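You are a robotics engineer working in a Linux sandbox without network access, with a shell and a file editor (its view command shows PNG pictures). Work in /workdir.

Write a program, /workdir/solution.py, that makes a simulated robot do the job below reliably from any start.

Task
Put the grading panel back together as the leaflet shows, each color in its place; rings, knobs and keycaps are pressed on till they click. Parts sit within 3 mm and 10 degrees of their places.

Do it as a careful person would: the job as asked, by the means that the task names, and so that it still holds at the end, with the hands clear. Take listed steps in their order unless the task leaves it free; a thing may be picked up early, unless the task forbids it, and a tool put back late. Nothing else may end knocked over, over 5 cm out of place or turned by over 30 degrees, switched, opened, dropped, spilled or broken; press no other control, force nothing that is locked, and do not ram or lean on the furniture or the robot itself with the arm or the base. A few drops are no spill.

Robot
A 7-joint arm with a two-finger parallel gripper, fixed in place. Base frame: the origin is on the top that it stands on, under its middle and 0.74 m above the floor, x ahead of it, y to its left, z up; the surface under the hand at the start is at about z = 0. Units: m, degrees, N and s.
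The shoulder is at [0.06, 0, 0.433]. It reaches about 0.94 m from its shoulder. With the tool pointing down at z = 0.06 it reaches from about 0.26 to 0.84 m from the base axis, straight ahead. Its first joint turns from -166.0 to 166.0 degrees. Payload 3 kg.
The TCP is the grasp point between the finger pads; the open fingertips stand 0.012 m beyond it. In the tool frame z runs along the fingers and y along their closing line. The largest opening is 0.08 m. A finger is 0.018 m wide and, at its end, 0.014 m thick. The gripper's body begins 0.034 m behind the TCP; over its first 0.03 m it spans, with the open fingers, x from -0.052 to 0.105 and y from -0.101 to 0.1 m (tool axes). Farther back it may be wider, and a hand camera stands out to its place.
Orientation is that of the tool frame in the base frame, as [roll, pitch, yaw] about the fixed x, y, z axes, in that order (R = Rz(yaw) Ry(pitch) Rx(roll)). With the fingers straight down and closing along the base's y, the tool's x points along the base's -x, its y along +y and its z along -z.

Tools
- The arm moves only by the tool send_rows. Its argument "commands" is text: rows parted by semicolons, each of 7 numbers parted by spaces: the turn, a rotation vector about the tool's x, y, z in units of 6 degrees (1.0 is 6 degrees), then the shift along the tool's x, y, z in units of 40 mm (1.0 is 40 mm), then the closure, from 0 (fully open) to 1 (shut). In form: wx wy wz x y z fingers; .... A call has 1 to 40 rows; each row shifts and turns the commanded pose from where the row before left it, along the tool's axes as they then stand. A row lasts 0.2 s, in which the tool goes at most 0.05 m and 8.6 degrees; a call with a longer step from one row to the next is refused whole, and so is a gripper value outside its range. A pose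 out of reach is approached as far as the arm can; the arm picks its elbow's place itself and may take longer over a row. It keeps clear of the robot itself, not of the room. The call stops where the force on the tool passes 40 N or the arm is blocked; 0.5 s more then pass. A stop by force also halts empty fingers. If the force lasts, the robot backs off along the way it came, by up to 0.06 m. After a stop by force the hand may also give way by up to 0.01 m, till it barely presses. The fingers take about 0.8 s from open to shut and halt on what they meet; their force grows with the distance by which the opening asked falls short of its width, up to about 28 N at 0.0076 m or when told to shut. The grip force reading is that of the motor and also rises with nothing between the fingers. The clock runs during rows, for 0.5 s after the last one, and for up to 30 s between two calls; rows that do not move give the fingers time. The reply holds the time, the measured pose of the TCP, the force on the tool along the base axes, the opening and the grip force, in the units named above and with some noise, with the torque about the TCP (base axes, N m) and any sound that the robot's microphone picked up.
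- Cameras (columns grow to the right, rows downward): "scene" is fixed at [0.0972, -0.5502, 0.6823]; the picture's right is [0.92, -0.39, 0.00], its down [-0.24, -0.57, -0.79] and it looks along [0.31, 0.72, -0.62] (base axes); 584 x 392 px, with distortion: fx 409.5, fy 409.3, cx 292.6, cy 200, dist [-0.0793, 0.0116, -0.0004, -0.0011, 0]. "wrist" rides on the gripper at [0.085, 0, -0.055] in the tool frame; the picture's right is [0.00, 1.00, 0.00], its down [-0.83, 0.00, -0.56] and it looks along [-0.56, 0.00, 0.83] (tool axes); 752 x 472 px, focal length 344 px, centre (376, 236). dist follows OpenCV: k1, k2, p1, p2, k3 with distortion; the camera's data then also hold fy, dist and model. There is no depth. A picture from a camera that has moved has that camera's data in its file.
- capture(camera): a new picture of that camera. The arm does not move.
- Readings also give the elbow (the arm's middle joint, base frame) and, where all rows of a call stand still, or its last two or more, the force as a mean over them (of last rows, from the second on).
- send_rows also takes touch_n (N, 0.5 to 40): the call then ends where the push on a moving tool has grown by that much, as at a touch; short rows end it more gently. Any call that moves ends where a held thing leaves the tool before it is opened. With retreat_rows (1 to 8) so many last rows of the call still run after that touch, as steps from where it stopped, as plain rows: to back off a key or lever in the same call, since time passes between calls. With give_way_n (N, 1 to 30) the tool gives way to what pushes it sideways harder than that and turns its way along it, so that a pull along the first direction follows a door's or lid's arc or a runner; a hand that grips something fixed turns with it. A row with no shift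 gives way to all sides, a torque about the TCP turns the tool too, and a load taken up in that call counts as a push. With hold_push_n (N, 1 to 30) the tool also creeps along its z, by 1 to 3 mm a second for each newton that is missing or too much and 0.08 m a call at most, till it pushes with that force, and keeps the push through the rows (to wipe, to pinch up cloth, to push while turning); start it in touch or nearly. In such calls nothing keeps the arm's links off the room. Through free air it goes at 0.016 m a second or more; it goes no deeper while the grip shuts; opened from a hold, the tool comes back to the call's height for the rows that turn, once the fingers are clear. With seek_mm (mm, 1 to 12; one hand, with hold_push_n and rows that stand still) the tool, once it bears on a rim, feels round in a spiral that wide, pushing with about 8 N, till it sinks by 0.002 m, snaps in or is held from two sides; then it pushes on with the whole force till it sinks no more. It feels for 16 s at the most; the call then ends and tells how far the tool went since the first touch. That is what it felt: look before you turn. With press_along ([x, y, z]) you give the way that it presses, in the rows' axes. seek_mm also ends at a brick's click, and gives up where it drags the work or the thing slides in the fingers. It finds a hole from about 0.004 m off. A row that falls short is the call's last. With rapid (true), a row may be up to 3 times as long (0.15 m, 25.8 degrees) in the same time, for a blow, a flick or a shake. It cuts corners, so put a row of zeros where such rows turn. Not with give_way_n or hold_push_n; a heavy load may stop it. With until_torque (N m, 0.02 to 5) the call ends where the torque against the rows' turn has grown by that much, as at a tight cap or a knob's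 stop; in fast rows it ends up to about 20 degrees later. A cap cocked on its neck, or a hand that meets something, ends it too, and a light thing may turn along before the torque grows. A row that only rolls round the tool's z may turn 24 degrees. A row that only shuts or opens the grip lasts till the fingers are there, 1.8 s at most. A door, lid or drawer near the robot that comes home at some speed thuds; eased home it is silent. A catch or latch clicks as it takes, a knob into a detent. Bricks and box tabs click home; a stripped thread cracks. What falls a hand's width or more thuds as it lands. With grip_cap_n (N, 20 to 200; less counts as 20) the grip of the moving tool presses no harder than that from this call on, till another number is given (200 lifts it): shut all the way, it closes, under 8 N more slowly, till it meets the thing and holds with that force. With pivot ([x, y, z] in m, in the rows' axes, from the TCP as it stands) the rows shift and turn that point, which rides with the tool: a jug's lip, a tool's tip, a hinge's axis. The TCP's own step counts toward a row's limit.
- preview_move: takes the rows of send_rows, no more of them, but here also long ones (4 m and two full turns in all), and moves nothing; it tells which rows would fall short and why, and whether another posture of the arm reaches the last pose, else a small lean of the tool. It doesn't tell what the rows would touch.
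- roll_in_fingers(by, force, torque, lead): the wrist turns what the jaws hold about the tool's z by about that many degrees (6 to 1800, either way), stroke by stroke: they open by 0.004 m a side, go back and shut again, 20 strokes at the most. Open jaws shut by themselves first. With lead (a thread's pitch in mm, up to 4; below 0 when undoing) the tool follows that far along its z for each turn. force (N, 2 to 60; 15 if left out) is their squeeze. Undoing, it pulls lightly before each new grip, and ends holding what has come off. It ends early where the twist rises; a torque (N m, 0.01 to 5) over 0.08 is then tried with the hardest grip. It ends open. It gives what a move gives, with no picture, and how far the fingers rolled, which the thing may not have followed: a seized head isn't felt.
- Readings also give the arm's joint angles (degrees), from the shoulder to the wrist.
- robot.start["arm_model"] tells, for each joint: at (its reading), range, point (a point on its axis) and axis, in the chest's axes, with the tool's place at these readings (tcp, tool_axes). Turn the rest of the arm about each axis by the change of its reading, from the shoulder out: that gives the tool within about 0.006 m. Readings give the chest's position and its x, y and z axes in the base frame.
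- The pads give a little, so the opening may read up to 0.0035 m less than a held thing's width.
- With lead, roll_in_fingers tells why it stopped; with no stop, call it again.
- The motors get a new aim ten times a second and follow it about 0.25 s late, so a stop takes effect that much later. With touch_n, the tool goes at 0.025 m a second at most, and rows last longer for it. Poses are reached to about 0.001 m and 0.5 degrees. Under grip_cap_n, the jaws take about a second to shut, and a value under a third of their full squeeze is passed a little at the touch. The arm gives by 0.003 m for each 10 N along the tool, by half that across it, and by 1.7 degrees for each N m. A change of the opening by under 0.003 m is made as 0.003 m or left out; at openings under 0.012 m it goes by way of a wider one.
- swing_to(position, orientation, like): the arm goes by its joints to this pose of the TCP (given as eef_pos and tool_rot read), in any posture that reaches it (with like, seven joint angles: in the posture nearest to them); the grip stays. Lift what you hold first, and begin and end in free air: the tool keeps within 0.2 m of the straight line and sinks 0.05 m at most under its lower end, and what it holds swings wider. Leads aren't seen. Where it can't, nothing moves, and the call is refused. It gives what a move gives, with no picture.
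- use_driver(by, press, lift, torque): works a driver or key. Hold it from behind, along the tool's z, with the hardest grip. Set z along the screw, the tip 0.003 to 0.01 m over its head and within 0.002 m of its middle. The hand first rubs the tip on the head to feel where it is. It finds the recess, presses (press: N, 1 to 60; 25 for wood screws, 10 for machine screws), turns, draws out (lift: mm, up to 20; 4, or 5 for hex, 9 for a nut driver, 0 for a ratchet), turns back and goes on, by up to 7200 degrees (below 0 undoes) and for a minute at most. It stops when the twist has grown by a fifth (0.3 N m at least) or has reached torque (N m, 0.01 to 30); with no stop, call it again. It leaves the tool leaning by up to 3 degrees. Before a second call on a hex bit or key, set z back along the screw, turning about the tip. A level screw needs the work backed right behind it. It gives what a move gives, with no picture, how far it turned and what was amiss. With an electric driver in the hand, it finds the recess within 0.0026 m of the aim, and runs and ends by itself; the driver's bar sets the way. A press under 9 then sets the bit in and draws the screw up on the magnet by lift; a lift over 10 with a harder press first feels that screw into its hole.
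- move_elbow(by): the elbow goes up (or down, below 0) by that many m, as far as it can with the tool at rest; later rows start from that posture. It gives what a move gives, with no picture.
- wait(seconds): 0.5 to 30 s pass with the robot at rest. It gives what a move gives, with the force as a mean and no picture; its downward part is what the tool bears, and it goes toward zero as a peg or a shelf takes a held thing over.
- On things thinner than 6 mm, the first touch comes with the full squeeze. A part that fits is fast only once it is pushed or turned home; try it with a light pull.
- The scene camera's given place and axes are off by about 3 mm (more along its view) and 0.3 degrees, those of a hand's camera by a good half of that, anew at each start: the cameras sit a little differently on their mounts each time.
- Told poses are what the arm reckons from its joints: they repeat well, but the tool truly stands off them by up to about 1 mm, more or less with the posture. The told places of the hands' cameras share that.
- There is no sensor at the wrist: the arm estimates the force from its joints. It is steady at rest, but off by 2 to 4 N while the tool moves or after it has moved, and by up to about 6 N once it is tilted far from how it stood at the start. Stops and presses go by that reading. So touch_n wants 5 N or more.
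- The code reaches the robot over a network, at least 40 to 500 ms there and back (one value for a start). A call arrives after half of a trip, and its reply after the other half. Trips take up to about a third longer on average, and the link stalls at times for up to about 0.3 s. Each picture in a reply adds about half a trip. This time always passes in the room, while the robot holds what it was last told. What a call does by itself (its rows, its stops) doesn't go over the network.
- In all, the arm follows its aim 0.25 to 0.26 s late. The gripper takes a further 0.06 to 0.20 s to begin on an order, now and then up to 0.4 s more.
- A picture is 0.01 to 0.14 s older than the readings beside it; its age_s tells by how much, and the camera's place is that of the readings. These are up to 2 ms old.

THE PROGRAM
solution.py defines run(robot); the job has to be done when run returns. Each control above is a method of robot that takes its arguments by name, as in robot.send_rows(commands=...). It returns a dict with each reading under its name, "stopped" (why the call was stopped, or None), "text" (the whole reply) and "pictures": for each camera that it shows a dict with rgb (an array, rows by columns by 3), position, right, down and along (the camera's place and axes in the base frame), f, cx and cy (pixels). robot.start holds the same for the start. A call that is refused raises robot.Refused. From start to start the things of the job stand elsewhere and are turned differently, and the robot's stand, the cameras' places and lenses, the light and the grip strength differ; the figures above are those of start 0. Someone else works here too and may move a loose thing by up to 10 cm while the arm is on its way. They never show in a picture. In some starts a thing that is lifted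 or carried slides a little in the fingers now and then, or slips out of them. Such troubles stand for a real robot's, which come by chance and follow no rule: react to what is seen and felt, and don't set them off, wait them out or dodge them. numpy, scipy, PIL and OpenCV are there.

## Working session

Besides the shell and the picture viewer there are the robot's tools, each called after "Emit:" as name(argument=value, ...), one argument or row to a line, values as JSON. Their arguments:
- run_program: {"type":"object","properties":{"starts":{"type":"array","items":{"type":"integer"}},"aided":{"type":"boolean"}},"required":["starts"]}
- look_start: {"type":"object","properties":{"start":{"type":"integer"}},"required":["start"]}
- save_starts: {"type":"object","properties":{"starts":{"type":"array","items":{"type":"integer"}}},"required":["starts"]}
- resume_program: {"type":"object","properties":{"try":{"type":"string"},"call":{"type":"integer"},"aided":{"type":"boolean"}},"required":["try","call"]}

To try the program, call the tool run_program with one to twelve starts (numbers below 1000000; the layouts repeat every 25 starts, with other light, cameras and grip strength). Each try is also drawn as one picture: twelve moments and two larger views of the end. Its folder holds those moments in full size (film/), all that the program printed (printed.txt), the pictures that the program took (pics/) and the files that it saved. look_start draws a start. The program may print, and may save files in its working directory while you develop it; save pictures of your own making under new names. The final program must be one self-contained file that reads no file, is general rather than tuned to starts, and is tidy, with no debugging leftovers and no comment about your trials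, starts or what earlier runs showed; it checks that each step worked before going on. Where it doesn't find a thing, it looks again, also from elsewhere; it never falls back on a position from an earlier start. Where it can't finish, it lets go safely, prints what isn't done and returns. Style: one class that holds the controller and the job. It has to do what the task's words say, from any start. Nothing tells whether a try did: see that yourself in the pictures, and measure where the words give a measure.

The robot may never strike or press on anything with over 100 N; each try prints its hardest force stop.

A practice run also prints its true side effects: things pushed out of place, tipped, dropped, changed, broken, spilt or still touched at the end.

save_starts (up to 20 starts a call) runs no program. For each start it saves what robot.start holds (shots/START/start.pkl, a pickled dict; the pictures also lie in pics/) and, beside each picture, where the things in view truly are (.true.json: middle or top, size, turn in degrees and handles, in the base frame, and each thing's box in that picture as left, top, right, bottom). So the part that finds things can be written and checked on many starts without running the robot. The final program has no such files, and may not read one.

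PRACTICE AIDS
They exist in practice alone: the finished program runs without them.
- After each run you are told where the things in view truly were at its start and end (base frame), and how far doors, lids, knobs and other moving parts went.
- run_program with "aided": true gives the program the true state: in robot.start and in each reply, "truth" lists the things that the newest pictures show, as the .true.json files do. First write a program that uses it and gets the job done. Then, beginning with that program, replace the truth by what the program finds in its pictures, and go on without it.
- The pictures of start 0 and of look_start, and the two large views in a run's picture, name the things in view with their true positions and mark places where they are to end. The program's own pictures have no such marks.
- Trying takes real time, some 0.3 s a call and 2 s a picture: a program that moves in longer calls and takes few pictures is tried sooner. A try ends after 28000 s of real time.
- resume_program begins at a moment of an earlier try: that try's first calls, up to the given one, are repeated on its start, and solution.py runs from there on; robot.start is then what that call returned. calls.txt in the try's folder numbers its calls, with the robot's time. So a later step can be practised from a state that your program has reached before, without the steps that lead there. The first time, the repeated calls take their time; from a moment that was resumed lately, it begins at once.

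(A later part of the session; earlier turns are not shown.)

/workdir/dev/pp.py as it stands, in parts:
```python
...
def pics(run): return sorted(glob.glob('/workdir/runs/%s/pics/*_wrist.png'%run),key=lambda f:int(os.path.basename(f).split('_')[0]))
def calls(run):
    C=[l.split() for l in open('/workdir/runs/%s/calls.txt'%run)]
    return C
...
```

```bash
cd /workdir; cat src/f_job.py; cat dev/pp.py dev/ends.py dev/x_res.py dev/rp.py
```

```text
    # ---------------------------------------------------------------- handling a part

    def carried(self, view):
        """The held part as it should stand in a picture."""
        return Record(kind=self.held.kind, colour=self.held.colour, axes=view.tool_axes @ self.held.axes,
                      centre=view.tool + view.tool_axes @ self.held.centre)

    def holding_pose(self, target, yaw):
        """The pose at which the held part stands where the target does."""
        pose = self.grip_pose(target, yaw, self.held.grip.lean)
        return tool_pose(target.centre - pose.axes @ self.held.centre, pose.yaw, pose.lean)

    def forget(self, part):
        self.parts = [other for other in self.parts if other is not part]

    def reach_for(self, part, grip):
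        """Looks at a part from just above and brings the open fingers round it; returns its fit."""
        gap = grip.gap
        self.closure = 1 - (KINDS[part.kind].width + 2 * gap) / FULL_OPENING
        self.travel(backed(grip, HOVER))
        above = self.look()
        if part.stray:
            vars(part).update(vars(self.fit_part([above], part, [(0.001 * axis, NONE, 1) for axis in np.eye(3)])))
            present = part.quality > 0.45
        else:
            self.note(above)
            present = any(other is part for other in self.parts)
        if not present:
            raise RuntimeError("the part is no longer where it was seen")
        grip = self.grip_pose(part, grip.yaw, grip.lean)
        if self.clearance(part, grip, gap) < 0:
            raise RuntimeError("something stands in the hand's way")
        self.move(*(backed(grip, mm / 1000) for mm in (35, 8, 6, 4, 2, 0)), touch_n=10)
        if np.linalg.norm(self.aim.position - grip.position) > 0.008:
            raise RuntimeError("the hand met something on its way to the part")
        if self.hidden(part, grip):
            return part
        freedoms = [(0.001 * unit(part.centre - above.origin), NONE, 4),
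                    ((0.001, 0, 0), NONE, 0.3), ((0, 0.001, 0), NONE, 0.3)]
        fit = self.fit_part([self.look()], part, freedoms, (8, 5, 3, 2, 2))
        if fit.quality < 0.35:
            self.forget(part)
            raise RuntimeError("the part is not between the fingers")
        return fit

    def close_on(self, part, grip):
        """Shuts the fingers on a part; false if one stood on a tray's rim, so that they took it higher up."""
        if np.linalg.norm(self.measured().position - grip.position) > 0.0015:
            self.move(grip, touch_n=10)
        rise = self.measured().position[2] - grip.position[2]
        if rise > GRIP_SLACK:
            if rise > 0.007 or not self.spot_grips(part, [grip.lean]):
                raise RuntimeError("a finger stands on something beside the part")
            self.move(shifted(grip, (rise + 0.001) * UP), touch_n=10)
        self.set_opening(0.0)
        if not 0 < KINDS[part.kind].width - self.state["opening"] < 0.0035:
            raise RuntimeError("the fingers did not close on the part as they should")
        return rise <= GRIP_SLACK

    def pick_up(self, part, grip):
        """Takes a loose part and lifts it; one that lay tipped or was caught high has to be gripped anew."""
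        self.last_place = part.centre
        part.failed_grips.append(grip)
        fit = self.reach_for(part, grip)
        grip = self.grip_pose(fit, grip.yaw, grip.lean)
        grip.target = fit
        regrip = not self.close_on(fit, grip) or part.stray
        now = self.measured()
        self.held = Record(kind=part.kind, colour=part.colour, grip=grip, sightings=part.sightings, regrip=regrip,
                           centre=now.axes.T @ (fit.centre - now.position) * (1, 0, 1),
                           axes=grip.axes.T @ turn(UP, grip.yaw))
        self.forget(part)
        if not regrip:
            fit.by_rim = max(self.roughness(part, yaw) for yaw in range(0, 180, 45)) > 0.06
            self.free_spots.append(fit)
        self.go(shifted(backed(grip, 0.006), 0.006 * UP), backed(grip, HOVER))

    def let_go(self):
        """Opens the fingers and backs the hand away."""
        width = KINDS[self.held.kind].width if self.held else self.state["opening"]
        self.held = None
        self.set_opening(width + 2 * RELEASE_GAP)
        self.move(backed(self.aim, HOVER))

    def set_down(self):
        """Stands the held part on a free spot, or else where it came from, to be taken anew."""
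        held = self.held
        part = Record(kind=held.kind, colour=held.colour, centre=self.aim.position)
        place = next(filter(self.reachable, self.spot_grips(part, [held.grip.lean])), held.grip)
        self.travel(backed(place, HOVER))
        self.note(self.look())
        if not self.is_free(place.target):
            raise RuntimeError("the spot for the part is taken")
        pose = self.holding_pose(place.target, place.yaw)
        self.go(shifted(pose, 0.015 * UP))
        self.lower(shifted(pose, -0.006 * UP))
        self.let_go()
        self.last_place = place.target.centre
        self.parts.append(self.new_part(kind=held.kind, colour=held.colour, centre=place.target.centre,
                                        axes=place.target.axes, sure=True, sightings=held.sightings))

    def lower(self, pose):
        """Goes slowly down toward a pose till the held part bears on something."""
        self.move(pose, stride=0.0015, touch_n=6)

    def press(self, force, seek):
        """Pushes straight down with a force, first feeling round for the post if seek is given."""
        options = {"seek_mm": seek} if seek else {}
        self.send(self.still(5 if seek else 10), hold_push_n=force,
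                  press_along=(self.aim.axes.T @ -UP).tolist(), **options)
        self.aim = self.measured()

    def holds_fast(self):
        """Tries the held part with a light pull; a loose one comes up off its seat."""
        self.send(self.still(3))
        self.move(shifted(self.aim, 0.012 * UP), stride=0.001, touch_n=7)
        return bool(self.state["stopped"]) and self.state["wrist_force"][2] < -6

    def ball_in_well(self, seat):
        """Whether a picture shows a ball in a well; an empty one is darker than even the black ball."""
        view = self.look()
        ball = self.fit_part([view], self.seated_part(seat), [(0.001 * axis, NONE, 0.7) for axis in np.eye(3)])
        face, ground = self.shade(view, ball)
        return ball.quality > 0.7 or face.mean() > 0.35 * ground.mean()

    def hover_at(self, seat):
        """Brings the held part over its seat and returns the grip to put it on with, if there is one."""
        places = [place for place in self.seat_grips(seat) if place.lean == self.held.grip.lean]
        place = next(filter(self.reachable, places), None)
        if place:
            self.travel(backed(shifted(place, 0.02 * UP), 0.035))
        return place

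    def put_on(self, seat, place):
        """Sets the held part on its seat and presses it till it clicks."""
        kind = KINDS[seat.kind]
        self.held.regrip = True
        home = self.holding_pose(self.seated_part(seat), place.yaw)
        above = shifted(home, (kind.entry + 0.008) * UP)
        self.go(above)
        self.settle(above)
        if seat.kind == "ball":
            self.lower(shifted(home, 0.009 * UP))
            self.let_go()
            seat.done = self.ball_in_well(seat)
            return
        self.clicked = False
        self.lower(shifted(home, -0.003 * UP))
        for force, seek in kind.presses:
            if not self.clicked:
                self.press(force, seek)
        if not (self.clicked or self.holds_fast()):
            raise RuntimeError("the part did not click")
        seat.done = True
        self.let_go()

    # ---------------------------------------------------------------- the job

    def shove(self, push, distance):
        """Slides the panel from a pose beside it, rising a little so that the fingers do not bear down on it."""
        self.closure = 1 - (KINDS["keycap"].width + 2 * RELEASE_GAP) / FULL_OPENING
        if self.move(*self.route(backed(push, HOVER))) and self.move(push, touch_n=10):
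            touch = shifted(push, PUSH_GAP * push.way)
            self.move(touch, shifted(touch, (distance + ARM_GIVE) * push.way + 0.005 * UP), stride=0.002, touch_n=30)
            self.move(shifted(push, 0.005 * UP))
        self.move(backed(push, HOVER))

    def draw_panel_out(self):
        """Slides the panel a little by its edge if a seat lies under or right beside the robot's plate."""
        start = self.panel
        for _ in range(4):
            room, leeway = self.plate_room(self.panel), 0.04 - np.linalg.norm((self.panel - start)[:2])
            push = room < 0.007 and leeway > 0.003 and next(filter(self.reachable, self.push_poses()), None)
            if not push:
                return
            self.shove(push, min((0.012 - room) / push.gain, leeway, 0.016))
            self.refind_panel()

    def fetch_stray(self):
        """Picks up a ring that has fallen on or against something, by its level diameter, if there is one."""
        ring = len(self.stray_grips) < 6 and self.find_stray()
        if not ring:
            return False
        picks = [pick for pick in self.pick_grips(ring) if abs(ring.axes[:, 2] @ pick.axes[:, 1]) < 0.12]
        pick = self.pair(picks, self.spot_grips(ring, {pick.lean for pick in picks}))
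        if pick:
            self.pick_up(ring, pick)
        return bool(pick)

    def fetch(self, seat):
        """Picks up a part for a seat, if it can with a lean of the hand that suits the seat."""
        alike = [other for other in self.steps[0] if not other.done] if seat.kind == "ball" else [seat]
        self.survey(alike, self.last_place)
        parts = sorted(self.sure_parts(seat), key=lambda part: (len(part.failed_grips) // 2,
                                                                abs(polar(part.centre)[0] - 0.45)))
        if not parts:
            raise RuntimeError("the part was not found")
        places = self.seat_grips(seat)
        if not any(map(self.reachable, places)):
            raise RuntimeError("the seat is out of reach")
        for part in parts:
            picks = self.pick_grips(part)
            pick = self.pair(picks, places) or self.pair(picks, self.spot_grips(part, {pick.lean for pick in picks}))
            if pick:
                self.pick_up(part, pick)
                return
        self.last_place = parts[0].centre
        raise RuntimeError("no grip on the part is in reach")

    def deliver(self, seat):
        """Puts the held part on its seat, or sets it down if it has to be gripped anew."""
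        place = self.belongs(self.held, seat) and not self.held.regrip and self.hover_at(seat)
        if place and not self.track_panel(self.look(), 2):
            self.refind_panel()
            place = self.hover_at(seat)
        if place:
            self.put_on(seat, place)
        else:
            self.set_down()

    def get_clear(self):
        """Takes the hand up from whatever it is at."""
        if self.aim.position[2] < 0.07:
            if self.held:
                self.move(shifted(self.aim, 0.015 * UP), backed(shifted(self.aim, 0.02 * UP), 0.035))
            else:
                self.let_go()
        self.swing(lookout(self.last_place))

    def fill(self, seat):
        """Brings a part to a seat, starting over where something goes amiss."""
        for _ in range(6):
            if seat.done or self.state["t"] > PATIENCE:
                return
            try:
                if not self.held and not (seat.kind == "ring" and self.fetch_stray()):
                    self.fetch(seat)
                self.deliver(seat)
            except (RuntimeError, self.robot.Refused) as trouble:
                print(f"{seat.colour} {seat.kind}: {trouble}")
                self.recover()

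    def recover(self):
        with suppress(RuntimeError, self.robot.Refused):
            self.get_clear()
            self.note(self.look())

    def ready(self, seat):
        """Whether a seat is still bare and, if it is a ring's, its ball is in."""
        return not seat.done and not (seat.kind == "ring" and any(
            ball.uv == seat.uv and not ball.done for ball in self.steps[0]))

    def assemble(self):
        """Finds the panel and the parts and goes through the leaflet's steps."""
        if not self.search_panel(self.make_view(self.robot.start["pictures"]["wrist"])):
            self.search_table(self.aim.position)
        self.calibrate()
        self.survey(self.seats, self.panel)
        self.draw_panel_out()
        for step in self.steps:
            if step[0].kind != "ball":
                step = sorted(step, key=lambda seat: polar(self.seated_part(seat).centre)[0])
            for seat in 2 * step:
                if self.ready(seat):
                    self.fill(seat)
        for seat in filter(self.ready, self.seats):
            self.fill(seat)
        self.last_place = self.panel[:3]

    def finish(self):
        """Sets down what is still held, takes the hand up and tells what is not done."""
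        for _ in range(3):
            if self.held:
                with suppress(RuntimeError, self.robot.Refused):
                    self.get_clear()
                    self.set_down()
        with suppress(RuntimeError, self.robot.Refused):
            self.get_clear()
        for seat in self.seats:
            if not seat.done:
                print(f"Not done: one {seat.colour} {seat.kind} is not on its seat.")

    def run(self):
        try:
            self.assemble()
        except (RuntimeError, self.robot.Refused) as trouble:
            print(f"Stopped: {trouble}")
        finally:
            self.finish()


def run(robot):
    PanelJob(robot).run()
import cv2,glob,sys,os,json,numpy as np
def pics(run): return sorted(glob.glob('/workdir/runs/%s/pics/*_wrist.png'%run),key=lambda f:int(os.path.basename(f).split('_')[0]))
def calls(run):
    C=[l.split() for l in open('/workdir/runs/%s/calls.txt'%run)]
    return C
if __name__=='__main__':
    run=sys.argv[1]; C=calls(run); caps=[int(c[0]) for c in C if c[3]=='capture']; P=pics(run)[1:]
    if len(sys.argv)==2:
        print(' '.join('%d:z%d'%(c,1e3*json.load(open(f[:-4]+'.json'))['position'][2]) for c,f in zip(caps,P)))
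    else:
        A=[]
        for c in sys.argv[2:]:
            r=run
            if ':' in c: r,c=c.split(':'); r=run[:9]+r
            caps=[int(k[0]) for k in calls(r) if k[3]=='capture']
            im=cv2.resize(cv2.imread(pics(r)[1+caps.index(int(c))]),None,fx=.7,fy=.7,interpolation=cv2.INTER_AREA); cv2.putText(im,r[9:]+':'+c,(3,16),0,.55,(0,255,255),2); A.append(im)
        A+=[0*A[0]]*(-len(A)%3)
        cv2.imwrite('/workdir/dev/a.jpg',np.vstack([np.hstack(A[i:i+3]) for i in range(0,len(A),3)]))
import cv2,glob,sys,os,numpy as np
A=[]
for d in sorted(glob.glob('/workdir/runs/%s_*'%sys.argv[1])):
    im=cv2.imread(d+'/film.png')[600:,640:].copy()
    m=(im[...,0]>230)&(im[...,2]>230)&(im[...,1]<40); ys,xs=np.nonzero(m)
    cx,cy=(int(np.clip(np.median(xs),160,480)),int(np.clip((ys.min()+ys.max())/2,120,280))) if len(xs) else (320,200)
    im=cv2.resize(im[cy-120:cy+120,cx-160:cx+160],(480,360),interpolation=cv2.INTER_CUBIC)
    cv2.putText(im,d.split('start')[-1],(3,350),0,.7,(0,0,255),2); A.append(im)
A+=[0*A[0]]*(-len(A)%4)
cv2.imwrite('/workdir/dev/a.jpg',np.vstack([np.hstack(A[i:i+4]) for i in range(0,len(A),4)]))
_init0=PanelJob.__init__
def _init1(self,robot):
    _init0(self,robot)
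    for s in self.seats: s.done = s.kind in('ball','ring') or s.colour in('red','green','blue')
    self.closure=1-self.state['opening']/FULL_OPENING
    self.panel=np.array([.218,.319,0,-165.])
PanelJob.__init__=_init1
PanelJob.search_table=lambda *a:None
PanelJob.ready=lambda J,seat: seat is J.steps[3][2] and not seat.done
_sv=PanelJob.survey
PanelJob.survey=lambda J,seats,a:_sv(J,[J.steps[3][2]],np.array([.3,.1,0]))
PATIENCE=330
import sys; sys.path.insert(0,'/workdir/dev')
from off import *
def states(run): return pickle.load(open(f'/workdir/runs/{run}/states.pkl','rb'))
def picfile(run,call):
    F=sorted(glob.glob('/workdir/runs/%s/pics/*_wrist.png'%run),key=lambda f:int(os.path.basename(f).split('_')[0]))
    if call==0: return F[0]
    S=_S.setdefault(run,None) or states(run); _S[run]=S
    return F[1+[x['call'] for x in S].index(call)]
_S={}
def restore(run,call):
    S=_S.setdefault(run,None) or states(run); _S[run]=S
    s=[x for x in S if x['call']==call][0]
    st=dict(S[0]['state']); J=job(0)
    p0=loadpic(picfile(run,0)); 
    J.state=s['state']; J.aim=J.measured(); J.panel=s['panel']; J.mount_error=s['err']
    pic=loadpic(picfile(run,call))
    A=camera_axes(p0); R0=np.diag([-1.,1,-1])
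    J.mount_axes=J.aim.axes.T@camera_axes(pic); J.mount_place=J.aim.axes.T@(pic['position']-J.aim.position)
    J.held=s['held'] and Record(**s['held'])
    for seat,d in zip(J.seats,s['done']): seat.done=d
    J.parts=[Record(**p) for p in s['parts']]
    return J,J.make_view(pic),s

def sheet(items,out='/workdir/dev/a.jpg',cols=2,s=.85):
    ims=[]
    for im,label in items:
        im=cv2.resize(np.ascontiguousarray(im[...,::-1]),None,fx=s,fy=s,interpolation=cv2.INTER_AREA if s<1 else cv2.INTER_CUBIC); cv2.putText(im,str(label),(3,14),0,.45,(0,255,255),1); ims.append(im)
    ims+=[0*ims[0]]*(-len(ims)%cols)
    cv2.imwrite(out,np.vstack([np.hstack(ims[i:i+cols]) for i in range(0,len(ims),cols)]))
```

```bash
cd /workdir; ls runs/054_start918 runs/054_start922; python3 dev/pp.py 054_start918; echo; python3 dev/pp.py 054_start922; grep -n -i -E "held|leav|stop" runs/054_start918/calls.txt | head -20; head -5 runs/054_start918/calls.txt
```

```text
runs/054_start918:
calls.txt
film
film.png
pics
printed.txt
solution.py

runs/054_start922:
calls.txt
film
film.png
pics
printed.txt
solution.py
3:z392 5:z393 7:z425 11:z261 14:z261 17:z261 20:z261 23:z425 25:z425 28:z425 30:z425 32:z393 34:z393 38:z143 40:z83 45:z146 51:z160 56:z144 58:z83 64:z146 70:z160 74:z167 76:z111 81:z172 86:z184 90:z161 92:z103 98:z180 107:z151 109:z93 114:z170 124:z134 126:z75 132:z153 142:z135 144:z75 150:z154 160:z134 162:z74 167:z154 177:z152 179:z93 185:z173 195:z135 197:z75 202:z155 213:z159 215:z103 221:z181 232:z165 239:z189 248:z134 250:z74 257:z413 262:z163 269:z186 279:z426 281:z425 284:z425 286:z425 288:z425 290:z425 293:z393 295:z393 297:z393 299:z384 301:z384 303:z393 305:z393 307:z393 309:z393 311:z384 313:z384 315:z384 317:z384 320:z384 324:z426 326:z425 328:z425 331:z426 333:z425 335:z425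 337:z425 341:z393 343:z392 345:z392 347:z393 349:z393 351:z392 353:z393 355:z384 357:z384 359:z384 361:z384 363:z384 365:z384 369:z384 373:z426 375:z425 377:z425 380:z425 383:z425 385:z425 387:z425 390:z393 392:z393 394:z392 396:z384 398:z384 400:z393 402:z393 404:z393 406:z392 408:z384 410:z384 412:z383 414:z384 417:z385 421:z426 423:z425 425:z425 428:z426 430:z426 432:z425 434:z425 438:z393 440:z392 442:z392 444:z394 446:z392 448:z392 450:z393 452:z384 454:z384 456:z384 458:z384 460:z384 462:z384 466:z385 470:z426 472:z425 474:z425 477:z425 480:z425 482:z425 484:z425 487:z392 489:z393 491:z393 494:z392 496:z393 498:z393 500:z393 502:z384 504:z384 506:z385 508:z385 510:z385 512:z384 516:z384 520:z426 522:z425 524:z425 527:z425 529:z425 531:z425 533:z425 537:z392 539:z393 541:z393 543:z393 545:z393 547:z392 549:z392 551:z384 553:z384 555:z384 557:z384 559:z384 561:z384 565:z384 569:z426 573:z134 575:z74 580:z417 585:z158 587:z101 593:z179 604:z425 608:z133 610:z73 615:z153 626:z425 628:z425 631:z425 633:z393 635:z393 637:z392 639:z425 641:z425 643:z425 646:z393 648:z384 650:z384 652:z384 655:z393 657:z384 659:z384 661:z393 663:z393 665:z384 667:z384 671:z414 673:z425 675:z425 677:z425 680:z392 682:z392 684:z393 686:z425 688:z424 690:z425 693:z393 695:z384 697:z384 699:z384 701:z384 703:z392 705:z392 707:z393 709:z384 711:z384 713:z384 717:z413 719:z425 721:z425 724:z425 726:z393 728:z392 730:z393 732:z425 734:z425 736:z425 739:z392 741:z385 743:z384 745:z385 748:z384 750:z393 752:z393 754:z393 756:z385 758:z384 760:z384 764:z414 766:z425 768:z425 770:z425 772:z392 774:z393 776:z384 778:z384 780:z393 782:z425 784:z425 786:z425 789:z392 791:z385 793:z384 795:z393 797:z392 799:z393 801:z384 803:z384 805:z384 809:z413 811:z425 813:z425 816:z425 818:z393 820:z392 822:z392 824:z425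 826:z425 828:z425 831:z393 833:z384 835:z384 837:z384 840:z384 842:z392 844:z393 846:z392 848:z384 850:z384 852:z384 856:z414 858:z425 860:z425 862:z425 864:z393 866:z393 868:z384 870:z384 872:z393 874:z425 876:z425 878:z425 881:z392 883:z384 885:z384 887:z393 889:z393 891:z393 893:z384 895:z384 897:z384 901:z413 905:z151 907:z92 912:z172 923:z161 930:z161 938:z133 940:z73 945:z154 955:z135 957:z73 962:z154 973:z151 975:z92 981:z171 993:z423 996:z149 1004:z132 1006:z73 1011:z153 1023:z412 1026:z132 1034:z132 1036:z73 1041:z153 1051:z426 1053:z426 1055:z425 1057:z393 1059:z393 1061:z384 1063:z384 1065:z393 1067:z425 1069:z425 1071:z425 1074:z394 1076:z384 1078:z384 1080:z393 1082:z393 1084:z392 1086:z384 1088:z384 1090:z384 1094:z413 1096:z425 1098:z425 1100:z393 1102:z393 1104:z425 1106:z424 1108:z425 1110:z425 1113:z393 1115:z385 1117:z385 1119:z384 1121:z393 1123:z393 1125:z384 1127:z384 1129:z393 1131:z393 1133:z384 1135:z384 1139:z412 1141:z425 1143:z425 1145:z393 1147:z393 1149:z425 1151:z425 1153:z425 1155:z425 1158:z393 1160:z384 1162:z384 1164:z384 1166:z393 1168:z393 1170:z392 1172:z392 1175:z384 1177:z384 1179:z384 1181:z384 1185:z412 1187:z425 1189:z425 1191:z425 1194:z393 1196:z394 1198:z393 1200:z425 1202:z425 1204:z425 1207:z393 1209:z384 1211:z385 1213:z384 1215:z384 1217:z393 1219:z392 1221:z392 1223:z384 1225:z385 1227:z384 1231:z412 1233:z425 1235:z425 1237:z392 1239:z392 1241:z425 1243:z425 1245:z425 1247:z425 1250:z393 1252:z384 1254:z384 1256:z384 1258:z392 1260:z393 1262:z392 1264:z393 1267:z384 1269:z384 1271:z384 1273:z385 1277:z413 1279:z426 1281:z425 1283:z425 1285:z393 1287:z393 1289:z385 1291:z384 1293:z393 1295:z425 1297:z425 1299:z425 1302:z392 1304:z384 1306:z384 1308:z393 1310:z393 1312:z392 1314:z385 1316:z384 1318:z384 1322:z413

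5:z261 8:z261 11:z260 14:z261 18:z392 20:z392 22:z425 24:z425 26:z425 28:z393 30:z384 32:z385 36:z142 38:z82 44:z147 49:z161 53:z144 55:z83 60:z147 65:z160 69:z143 71:z84 76:z146 82:z161 86:z135 88:z76 94:z154 104:z151 106:z93 113:z171 123:z161 125:z105 131:z180 140:z136 142:z76 147:z156 158:z153 160:z94 167:z173 176:z135 178:z75 183:z155 192:z135 194:z75 199:z155 209:z160 211:z104 218:z181 228:z165 235:z187 245:z134 247:z74 252:z154 261:z132 264:z422 267:z425 269:z425 274:z163 276:z111 283:z187 292:z133 294:z73 299:z153 309:z163 311:z121 317:z159 325:z132 327:z73 332:z153 343:z149 345:z91 351:z171 357:z406 362:z163 370:z186 380:z425 382:z425 385:z426 387:z425 389:z425 391:z425 395:z393 397:z393 399:z392 401:z393 403:z393 405:z392 407:z393 410:z384 412:z384 414:z384 417:z384 419:z384 421:z384 423:z385 427:z424 429:z425 431:z425 434:z425 436:z425 438:z425 440:z425 443:z393 445:z393 447:z392 449:z384 451:z384 453:z393 455:z392 457:z393 459:z393 462:z384 464:z384 466:z384 468:z384 470:z385 474:z425 476:z426 478:z425 480:z425 482:z425 484:z425 486:z425 490:z393 492:z393 494:z392 496:z392 498:z393 500:z393 502:z393 505:z385 507:z384 509:z384 512:z384 514:z384 516:z384 518:z384 522:z424 524:z425 526:z425 529:z426 531:z425 533:z425 535:z425 539:z393 541:z392 543:z393 546:z393 548:z385 550:z385 552:z384 554:z385 556:z393 558:z393 560:z393 562:z385 564:z384 566:z384 570:z425 572:z425 574:z425 576:z425 578:z425 580:z425 582:z425 586:z393 588:z393 590:z393 592:z393 594:z393 596:z392 598:z393 602:z384 604:z384 606:z384 608:z385 610:z384 612:z384 614:z385 618:z425 620:z425 622:z425 625:z425 627:z425 629:z425 631:z425 635:z393 637:z393 639:z393 641:z393 643:z393 645:z393 647:z393 650:z384 652:z384 654:z384 657:z384 659:z384 661:z384 663:z385 667:z425 671:z134 673:z74 678:z154 689:z162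 691:z109 697:z186 707:z425 709:z425 711:z425 714:z425 716:z425 718:z425 721:z392 723:z393 725:z393 727:z393 729:z384 731:z384 733:z393 735:z393 737:z393 739:z384 741:z384 743:z384 746:z384 750:z385 753:z426 755:z425 757:z425 760:z425 762:z425 764:z425 768:z425 770:z393 772:z393 774:z392 776:z392 778:z393 782:z393 784:z393 786:z384 788:z384 790:z385 792:z384 794:z384 796:z384 800:z384 803:z426 805:z425 807:z425 809:z425 812:z425 814:z425 818:z425 820:z393 822:z393 824:z393 826:z393 828:z392 830:z384 832:z384 834:z384 836:z393 838:z393 840:z384 842:z384 844:z384 848:z384 851:z426 853:z425 855:z425 858:z425 860:z425 862:z425 866:z425 868:z393 870:z392 872:z392 874:z393 876:z393 880:z393 882:z392 884:z384 886:z385 888:z385 890:z384 892:z384 894:z384 898:z384 901:z426 903:z425 905:z425 908:z425 910:z426 914:z426 916:z425 918:z393 920:z393 922:z393 924:z393 926:z392 928:z384 930:z384 932:z384 934:z393 936:z393 938:z384 940:z384 942:z384 946:z384 949:z426 951:z425 953:z425 956:z425 958:z425 962:z425 966:z425 969:z393 971:z393 973:z393 975:z393 977:z384 979:z384 981:z393 983:z393 985:z393 987:z384 989:z384 991:z384 994:z384 998:z384 1001:z426 1003:z425 1005:z425 1008:z425 1010:z426 1014:z425 1016:z425 1019:z393 1021:z393 1023:z392 1025:z393 1028:z393 1030:z393 1032:z392 1034:z385 1036:z384 1038:z384 1040:z385 1042:z384 1044:z384 1048:z384 1051:z426 1053:z425 1055:z425 1057:z425 1060:z425 1062:z425 1064:z425 1067:z392 1069:z393 1071:z392 1073:z393 1075:z384 1077:z385 1079:z393 1081:z393 1083:z393 1085:z385 1087:z384 1089:z384 1092:z385 1096:z384 1099:z426 1101:z425 1103:z425 1106:z425 1108:z425 1112:z425 1114:z425 1117:z392 1119:z392 1121:z393 1123:z393 1126:z394 1128:z393 1130:z393 1132:z384 1134:z384 1136:z384 1138:z384 1140:z385 1142:z384 1146:z385 1149:z426 1151:z426 1153:z425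 1155:z425 1158:z426 1160:z426 1164:z425 1166:z393 1168:z393 1170:z393 1172:z393 1174:z393 1176:z384 1178:z384 1180:z384 1182:z393 1184:z393 1186:z384 1188:z385 1190:z384 1194:z384 1197:z426 1199:z425 1201:z425 1204:z425 1206:z425 1208:z425 1212:z425 1214:z393 1216:z392 1218:z393 1220:z393 1222:z393 1226:z393 1228:z393 1230:z385 1232:z384 1234:z384 1236:z384 1238:z384 1240:z384 1244:z384 1247:z426 1249:z425 1251:z425 1253:z425 1256:z425 1258:z425 1262:z425 1264:z393 1266:z393 1268:z393 1270:z393 1272:z392 1274:z384 1276:z384 1278:z384 1280:z393 1282:z393 1284:z384 1286:z384 1288:z384 1292:z384 1295:z426
1 4.7 s swing_to
2 6.6 s send_rows
3 6.9 s capture
4 11.7 s swing_to
5 12.0 s capture
```

```bash
cd /workdir; sed -n 244,262p runs/054_start918/calls.txt; sed -n 340,362p runs/054_start922/calls.txt; python3 dev/pp.py 054_start918 248 250 257 262 279 1322 922:343 922:345 922:351 922:357 922:362 922:1295
```

```text
244 458.2 s send_rows
245 458.6 s preview_move
246 459.1 s preview_move
247 462.8 s send_rows
248 463.2 s capture
249 467.5 s send_rows
250 467.8 s capture
251 469.5 s send_rows
252 471.2 s send_rows
253 471.7 s preview_move
254 475.9 s send_rows
255 478.1 s send_rows
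256 480.5 s swing_to
257 480.8 s capture
258 481.7 s preview_move
259 482.2 s preview_move
260 482.5 s preview_move
261 486.8 s send_rows
262 487.1 s capture
340 560.9 s preview_move
341 561.1 s preview_move
342 565.6 s send_rows
343 565.8 s capture
344 569.8 s send_rows
345 570.0 s capture
346 571.4 s send_rows
347 572.9 s send_rows
348 573.3 s preview_move
349 573.5 s preview_move
350 578.0 s send_rows
351 578.2 s capture
352 579.3 s send_rows
353 581.0 s send_rows
354 582.2 s send_rows
355 584.1 s send_rows
356 585.8 s swing_to
357 586.0 s capture
358 586.8 s preview_move
359 587.0 s preview_move
360 587.2 s preview_move
361 592.1 s send_rows
362 592.3 s capture
```

View /workdir/dev/a.jpg

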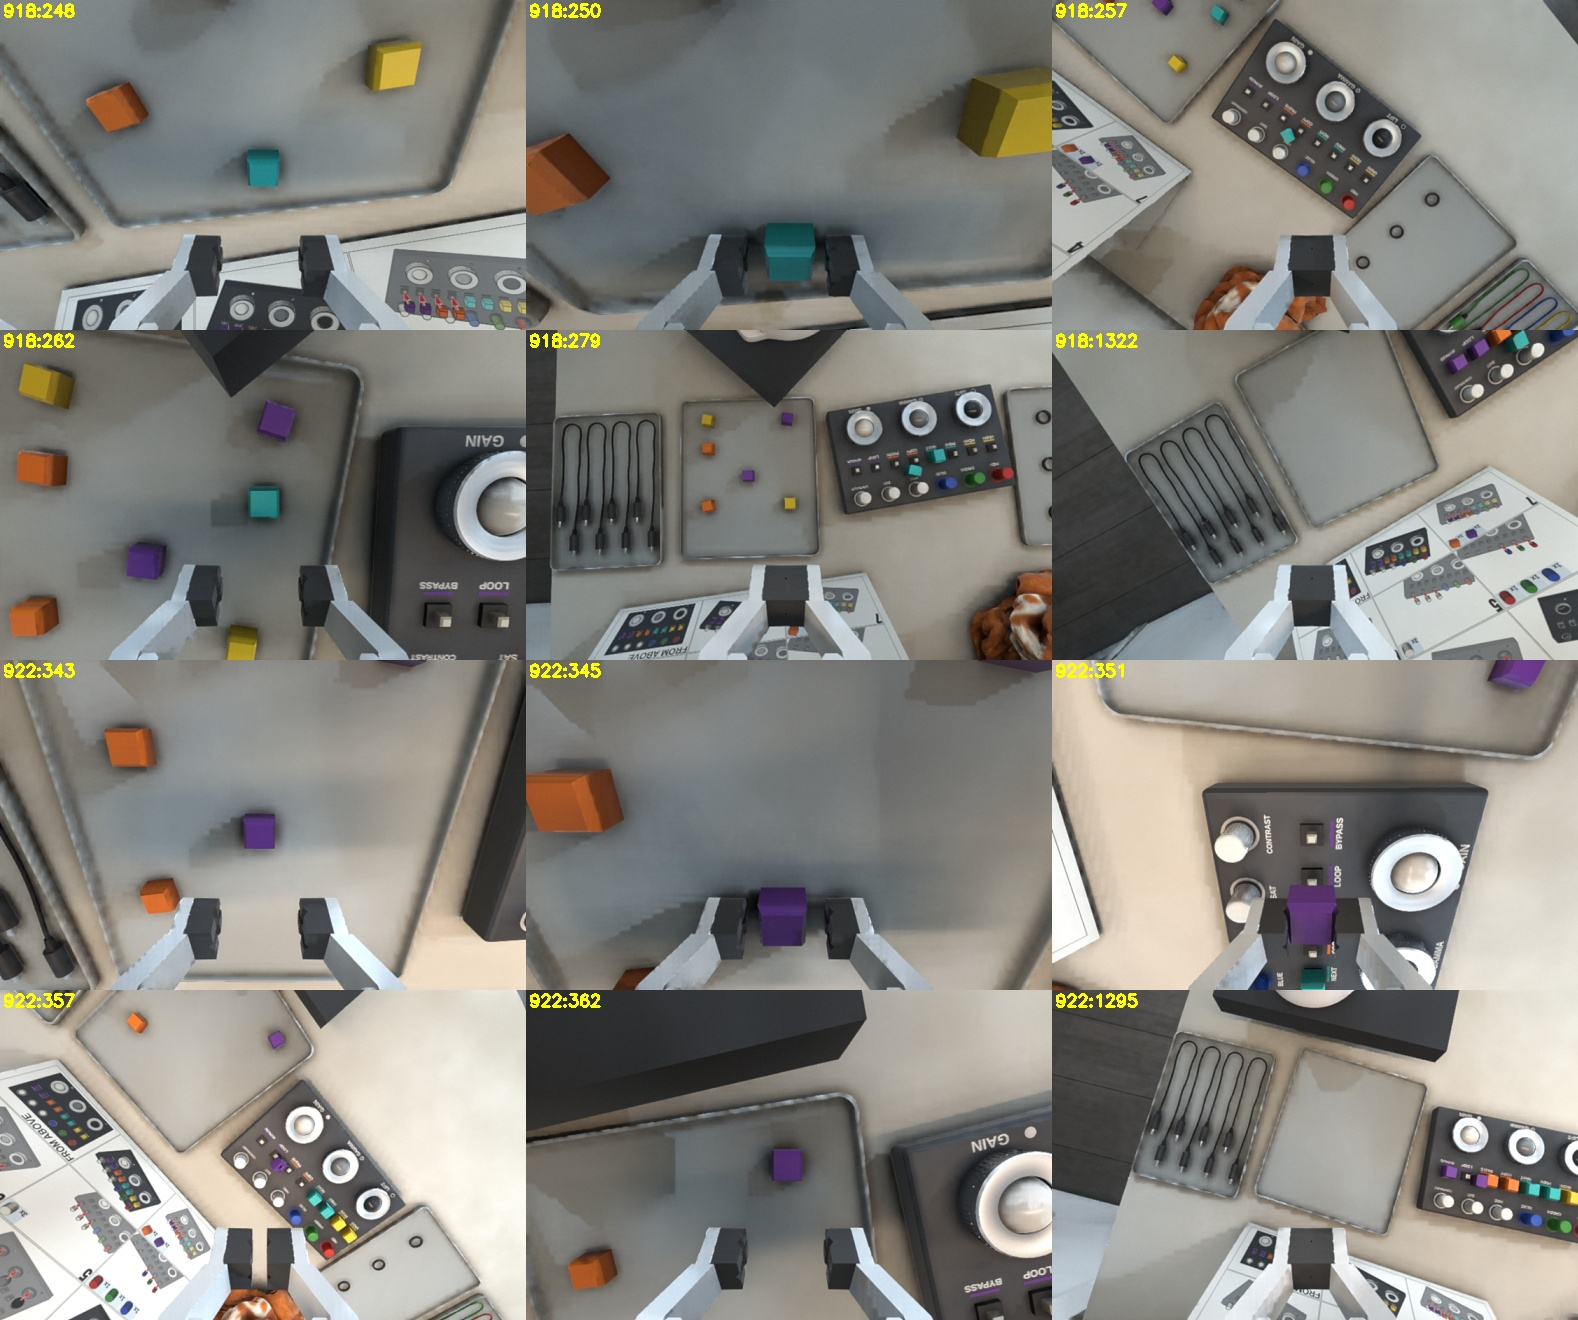

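```bash
cd /workdir; cat > dev/zoom.py <<'EOF'
import cv2,sys,numpy as np
sys.path.insert(0,'/workdir/dev')
from pp import *
def get(run,c):
    caps=[int(k[0]) for k in calls(run) if k[3]=='capture']
    return cv2.imread(pics(run)[1+caps.index(int(c))])
if __name__=='__main__':
    A=[]
    for a in sys.argv[1:]:
        run,c,x,y,r=a.split(',')
        im=get(run,c); x,y,r=int(x),int(y),int(r)
        im=cv2.copyMakeBorder(im,r,r,r,r,cv2.BORDER_CONSTANT)[y:y+2*r,x:x+2*r]
        im=cv2.resize(im,(400,400),interpolation=cv2.INTER_CUBIC); cv2.putText(im,run[9:]+':'+c,(3,16),0,.55,(0,255,255),2); A.append(im)
    A+=[0*A[0]]*(-len(A)%4)
    cv2.imwrite('/workdir/dev/a.jpg',np.vstack([np.hstack(A[i:i+4]) for i in range(0,len(A),4)]))
EOF
python3 dev/zoom.py 054_start918,257,340,190,50 054_start918,269,376,280,230 054_start918,279,560,200,50 054_start918,912,376,280,230 054_start918,945,376,280,230 054_start918,1011,376,280,230 054_start918,1041,376,280,230 054_start918,1322,660,30,60 054_start922,357,328,250,40 054_start922,370,376,280,230 054_start922,678,376,280,230 054_start922,697,376,280,230
```

```text
(no output)
```

View /workdir/dev/a.jpg

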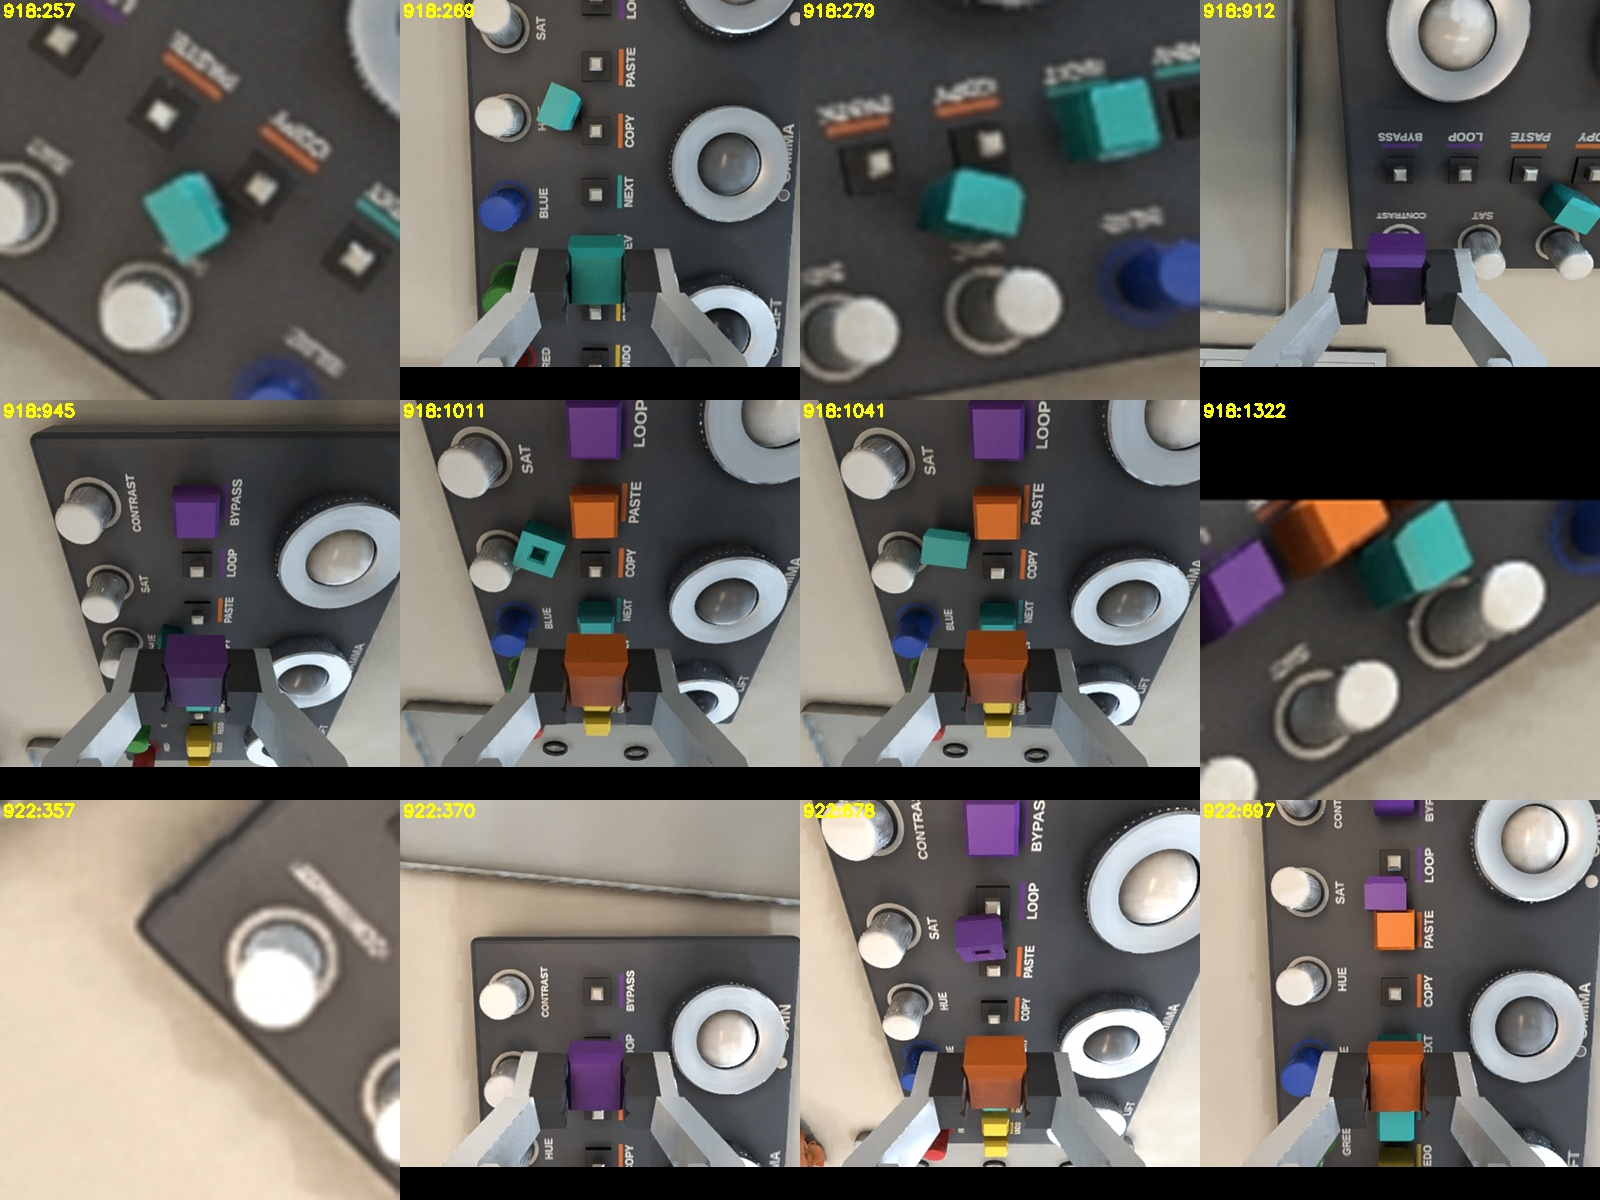

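```bash
cd /workdir; grep -l "slipped" runs/*/printed.txt | while read f; do echo $(dirname $f | xargs basename) $(grep slipped $f | cut -d: -f1 | tr '\n' ',') $(grep -c "Not done" $f); done; ls runs | wc -l; cat dev/build.py dev/x_log.py dev/x_quiet.py; ls dev; cat dev/x_drop.py
```

```text
020_start303 silver ring, 0
021_start408 silver ring,silver ring, 0
021_start418 silver ring, 0
027_start715 silver ring, 0
044_start803 silver ring, 0
044_start817 silver ring, 0
054_start918 teal keycap, 1
054_start920 silver ring, 0
054_start922 purple keycap, 1
246
import sys,glob
src=''.join(open(f).read() for f in sorted(glob.glob('/workdir/src/?_*.py')))
for extra in sys.argv[1:]: src+='\n'+open(extra).read()
compile(src,'s','exec')
open('/workdir/solution.py','w').write(src)
print(len(src.splitlines()),'lines')
import json as _json, time as _time, pickle as _pickle, traceback as _tb
_log=open('log.txt','w')
def _L(*a): print(*a,file=_log); _log.flush()
import builtins as _b
def print(*a,**k):
    if 'file' in k: _b.print(*a,**k)
    else:
        _b.print('PRINT',*a,file=_log); _log.flush()
        if str(a[0]).startswith(('Not done','Stopped','calls')): _b.print(*a)
def _r(x,n=1): return [round(float(v),n) for v in np.ravel(x)]
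_KNOWN=('stopped','text','t','eef_pos','tool_rot','wrist_force','wrist_torque','opening','grip_force','joint angles','elbow',"joints allow a turn about the tool's z of",'chest position','chest axes','truth','pictures','mean force','stops so far')
class _Proxy:
    def __init__(s,r): s.r=r; s.start=r.start; s.Refused=r.Refused; s.n=0; s.truth=None; s.pics=0; s.known={}
    def __getattr__(s,name):
        def call(**k):
            s.n+=1
            try: r=getattr(s.r,name)(**k)
            except s.Refused as e: _L(s.n,name,'REFUSED',e); raise
            o={a:(b if not isinstance(b,list) else _r(b,2)) for a,b in k.items() if a!='commands'}
            if name=='capture':
                s.truth=r.get('truth'); _L(s.n,'capture')
                T=s.truth or []
                if isinstance(T,dict): T=T.get('things',[])
                for t in T:
                    old=s.known.setdefault(t['name'],[])
                    if all(np.linalg.norm(np.array(t['centre'])-o)>.004 for o in old):
                        old.append(np.array(t['centre']))
                        if s.n>35 and (t['centre'][2]<.026 or t.get('tilt',0)>8): _L('   TRUTH new',t['name'],t['centre'],t.get('yaw'),t.get('tilt'))
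            elif name=='preview_move': _L(s.n,'preview',len(k['commands'].split(';')),'ok' if 'fall short' not in r['text'] else r['text'][:260].replace('\n',' '))
            else: _L(s.n,name,len(k.get('commands','').split(';')),o,'t',r['t'],_r(np.array(r['eef_pos'])*1e3),r['tool_rot'],'F',r['wrist_force'],'op',r['opening'],r['grip_force'],'J',[int(j) for j in r['joint angles']],(r['stopped'] or '')[:110],{a:b for a,b in r.items() if a not in _KNOWN and not a.startswith('stopped')} or '')
            return r
        return call
def _wrap(name,before=None,after=None):
    f=getattr(PanelJob,name)
    def g(self,*a,**k):
        if before: before(self,*a,**k)
        r=f(self,*a,**k)
        if after: after(self,r,*a,**k)
        return r
    setattr(PanelJob,name,g)
def _P(p): return 'pose %s yaw %.0f twist %.0f lean %.0f'%(_r(p.position*1e3),p.yaw,p.twist,p.lean)
def _near(J,c):
    T=J.robot.truth or []
    if isinstance(T,dict): T=T.get('things',[])
    T=[t for t in T if np.linalg.norm(np.array(t['centre'])-c)<.025]
    return [(t['name'],t['centre'],t.get('yaw'),t.get('tilt')) for t in T]
_wrap('fill',lambda J,s:_L('=== FILL',s.kind,s.colour,s.uv,_r(J.seated_part(s).centre*1e3)))
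_wrap('pick_up',lambda J,p,g:_L('-- pick',p.kind,p.colour,_r(p.centre*1e3),_P(g),'rough %.0f cost %.1f'%(J.roughness(p,g.yaw)*1e3,g.cost)),lambda J,r,p,g:_L('   held',_r(J.held.centre*1e3,2),'hover',_r(p.centre*1e3),'q %.2f'%getattr(p,'quality',-1),'close',_r(J.held.grip.target.centre*1e3),'q %.2f'%getattr(J.held.grip.target,'quality',-1),'regrip',J.held.regrip,'L',_r([s.lightness for s in p.sightings],2)))
_wrap('put_on',lambda J,s,g,*a:_L('-- put',_P(g)),lambda J,r,s,g,*a:_L('   done',s.done))
_wrap('set_down',lambda J:_L('-- set_down'))
_wrap('recover',lambda J:_L('!! recover',_tb.format_exc().strip().splitlines()[-1]))
_wrap('refind_panel',lambda J:_L('!! refind panel'))
_wrap('holds_fast',lambda J:_L('!! pull test'))
_wrap('track_panel',None,lambda J,r,*a,**k:_L('   panel',r,None if J.panel is None else _r(J.panel*[1e3,1e3,1e3,1],2)))
_wrap('note',None,lambda J,r,v:_L('   note',len(J.parts),'sure',sum(p.sure for p in J.parts),'missing',[(s.colour,s.kind) for s in J.missing([s for s in J.seats if not s.done])][:5]))
_wrap('calibrate',None,lambda J,r:_L('   mount',_r(J.mount_error,2)))
_states=[]
def _lean(p): return dict(vars(p),failed_grips=[],ground=None,sightings=[Record(**dict(vars(s),ground=None)) for s in p.sightings])
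def _after_look(J,v):
    J.robot.pics+=1
    _states.append(dict(call=J.robot.n,state={a:b for a,b in J.state.items() if a not in('pictures','text','truth')},panel=J.panel,err=J.mount_error,held=J.held and dict(vars(J.held),sightings=[],grip=None),done=[s.done for s in J.seats],parts=[_lean(p) for p in J.parts],truth=J.robot.truth))
_wrap('look',None,_after_look)
def _inhand(J,v):
    if J.held:
        c=J.carried(v); T=[t for t in _near(J,c.centre) if J.held.kind in t[0]]
        if T: _L('   inhand',T[0][0],_r(np.array(T[0][1])*1e3-c.centre*1e3,0),'tilt',T[0][3])
_wrap('look',None,_inhand)
def _end(J,r):
    if J.panel is not None: J.swing(lookout(J.panel)); J.look()
_wrap('finish',None,_end)
_run=run
def run(robot):
    t=_time.time(); p=_Proxy(robot)
    try: _run(p)
    except Exception: _L(_tb.format_exc()); raise
    finally:
        _pickle.dump(_states,open('states.pkl','wb')); print('calls',p.n,'pics',p.pics,'real %.0f s'%(_time.time()-t))
_print0=print
def print(*a,**k):
    if 'file' in k or not str(a[0]).startswith('Not done'): _print0(*a,**k)
a.jpg
a.png
b.jpg
ba.pkl
base.py
base2.py
build.py
e1.py
e2.py
e3.py
e4.py
e5.py
e6.py
ed.py
ends.py
geo.py
inhand.py
lay.py
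lg.sh
m_scene0.jpg
m_scene1.jpg
m_scene2.jpg
m_wrist0.jpg
m_wrist1.jpg
m_wrist2.jpg
mont.py
off.py
pp.py
press.py
rp.py
sh.sh
show.py
sm.sh
solution_v5_24of24.py
solution_v6.py
solution_v7.py
solution_v8.py
solution_v9.py
t1.py
t10.py
t11.py
t12.py
t13.py
t14.py
t15.py
t16.py
t17.py
t18.py
t19.py
t2.py
t20.py
t21.py
t22.py
t23.py
t24.py
t25.py
t26.py
t27.py
t28.py
t29.py
t3.py
t30.py
t31.py
t32.py
t33.py
t34.py
t35.py
t36.py
t37.py
t38.py
t39.py
t4.py
t40.py
t5.py
t50.pkl
t50.py
t51.py
t52.py
t6.py
t6b.py
t7.py
t8.py
t9.py
x_drop.py
x_drop1.py
x_drop2.py
x_env.py
x_exp.py
x_log.py
x_push.py
x_quiet.py
x_res.py
x_shuffle.py
x_survey.py
zoom.py
# practice only: opens the fingers at a random point of a carry
_rng=None; _drops=[]
_hover=PanelJob.hover_at
def _drop_hover(J,seat):
    global _rng
    if _rng is None: _rng=np.random.default_rng(int(abs(J.robot.start['pictures']['wrist']['position'][1])*1e7+J.robot.start['pictures']['wrist']['rgb'][::7,::7].sum()))
    if seat.kind in DROP_KINDS and len(_drops)<DROP_N and (not DROP_ONCE or seat not in _drops):
        places=[p for p in J.seat_grips(seat) if p.lean==J.held.grip.lean]
        place=next(filter(J.reachable,places),None)
        if place:
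            _drops.append(seat)
            goal=backed(shifted(place,0.02*UP),0.035)
            rows=J.rows(J.route(goal),0.045,7.5)+J.still(3)
            p,R,P=J.aim.position.copy(),J.aim.axes.copy(),[]
            for r in rows:
                p=p+R@np.array(r[3:6])*.04; R=R@turn(np.array(r[:3]),6); P.append(p)
            out=(abs(J.panel_uv(np.array(P)))-PANEL_HALF).max(1)
            near=np.nonzero(out[:-3]<DROP_MARGIN)[0]
            k=max(0,int(_rng.integers(near[0],max(near[0]+1,len(rows)-5)))-1)
            rows=[list(r) for r in rows]
            for r in rows[k:]: r[6]=0.0
            _L('!! DROP at row',k,'of',len(rows),_r(P[k]*1e3))
            held=J.held; J.held=None; J.send(rows[:k+4]); J.aim=J.measured(); J.held=held
            if DROP_LOOK:
                J.held=None; J.set_opening(0.0)
                for v in J.panel_views((180,260,100,340)): pass
                seat.done=False; seat.skip=True
                if len(_drops)==DROP_N: raise KeyError('end of experiment')
                J.parts=[p for p in J.parts]; return None
            J.set_opening(0.0); _L('!! no slip noticed')
    return _hover(J,seat)
PanelJob.hover_at=_drop_hover
```

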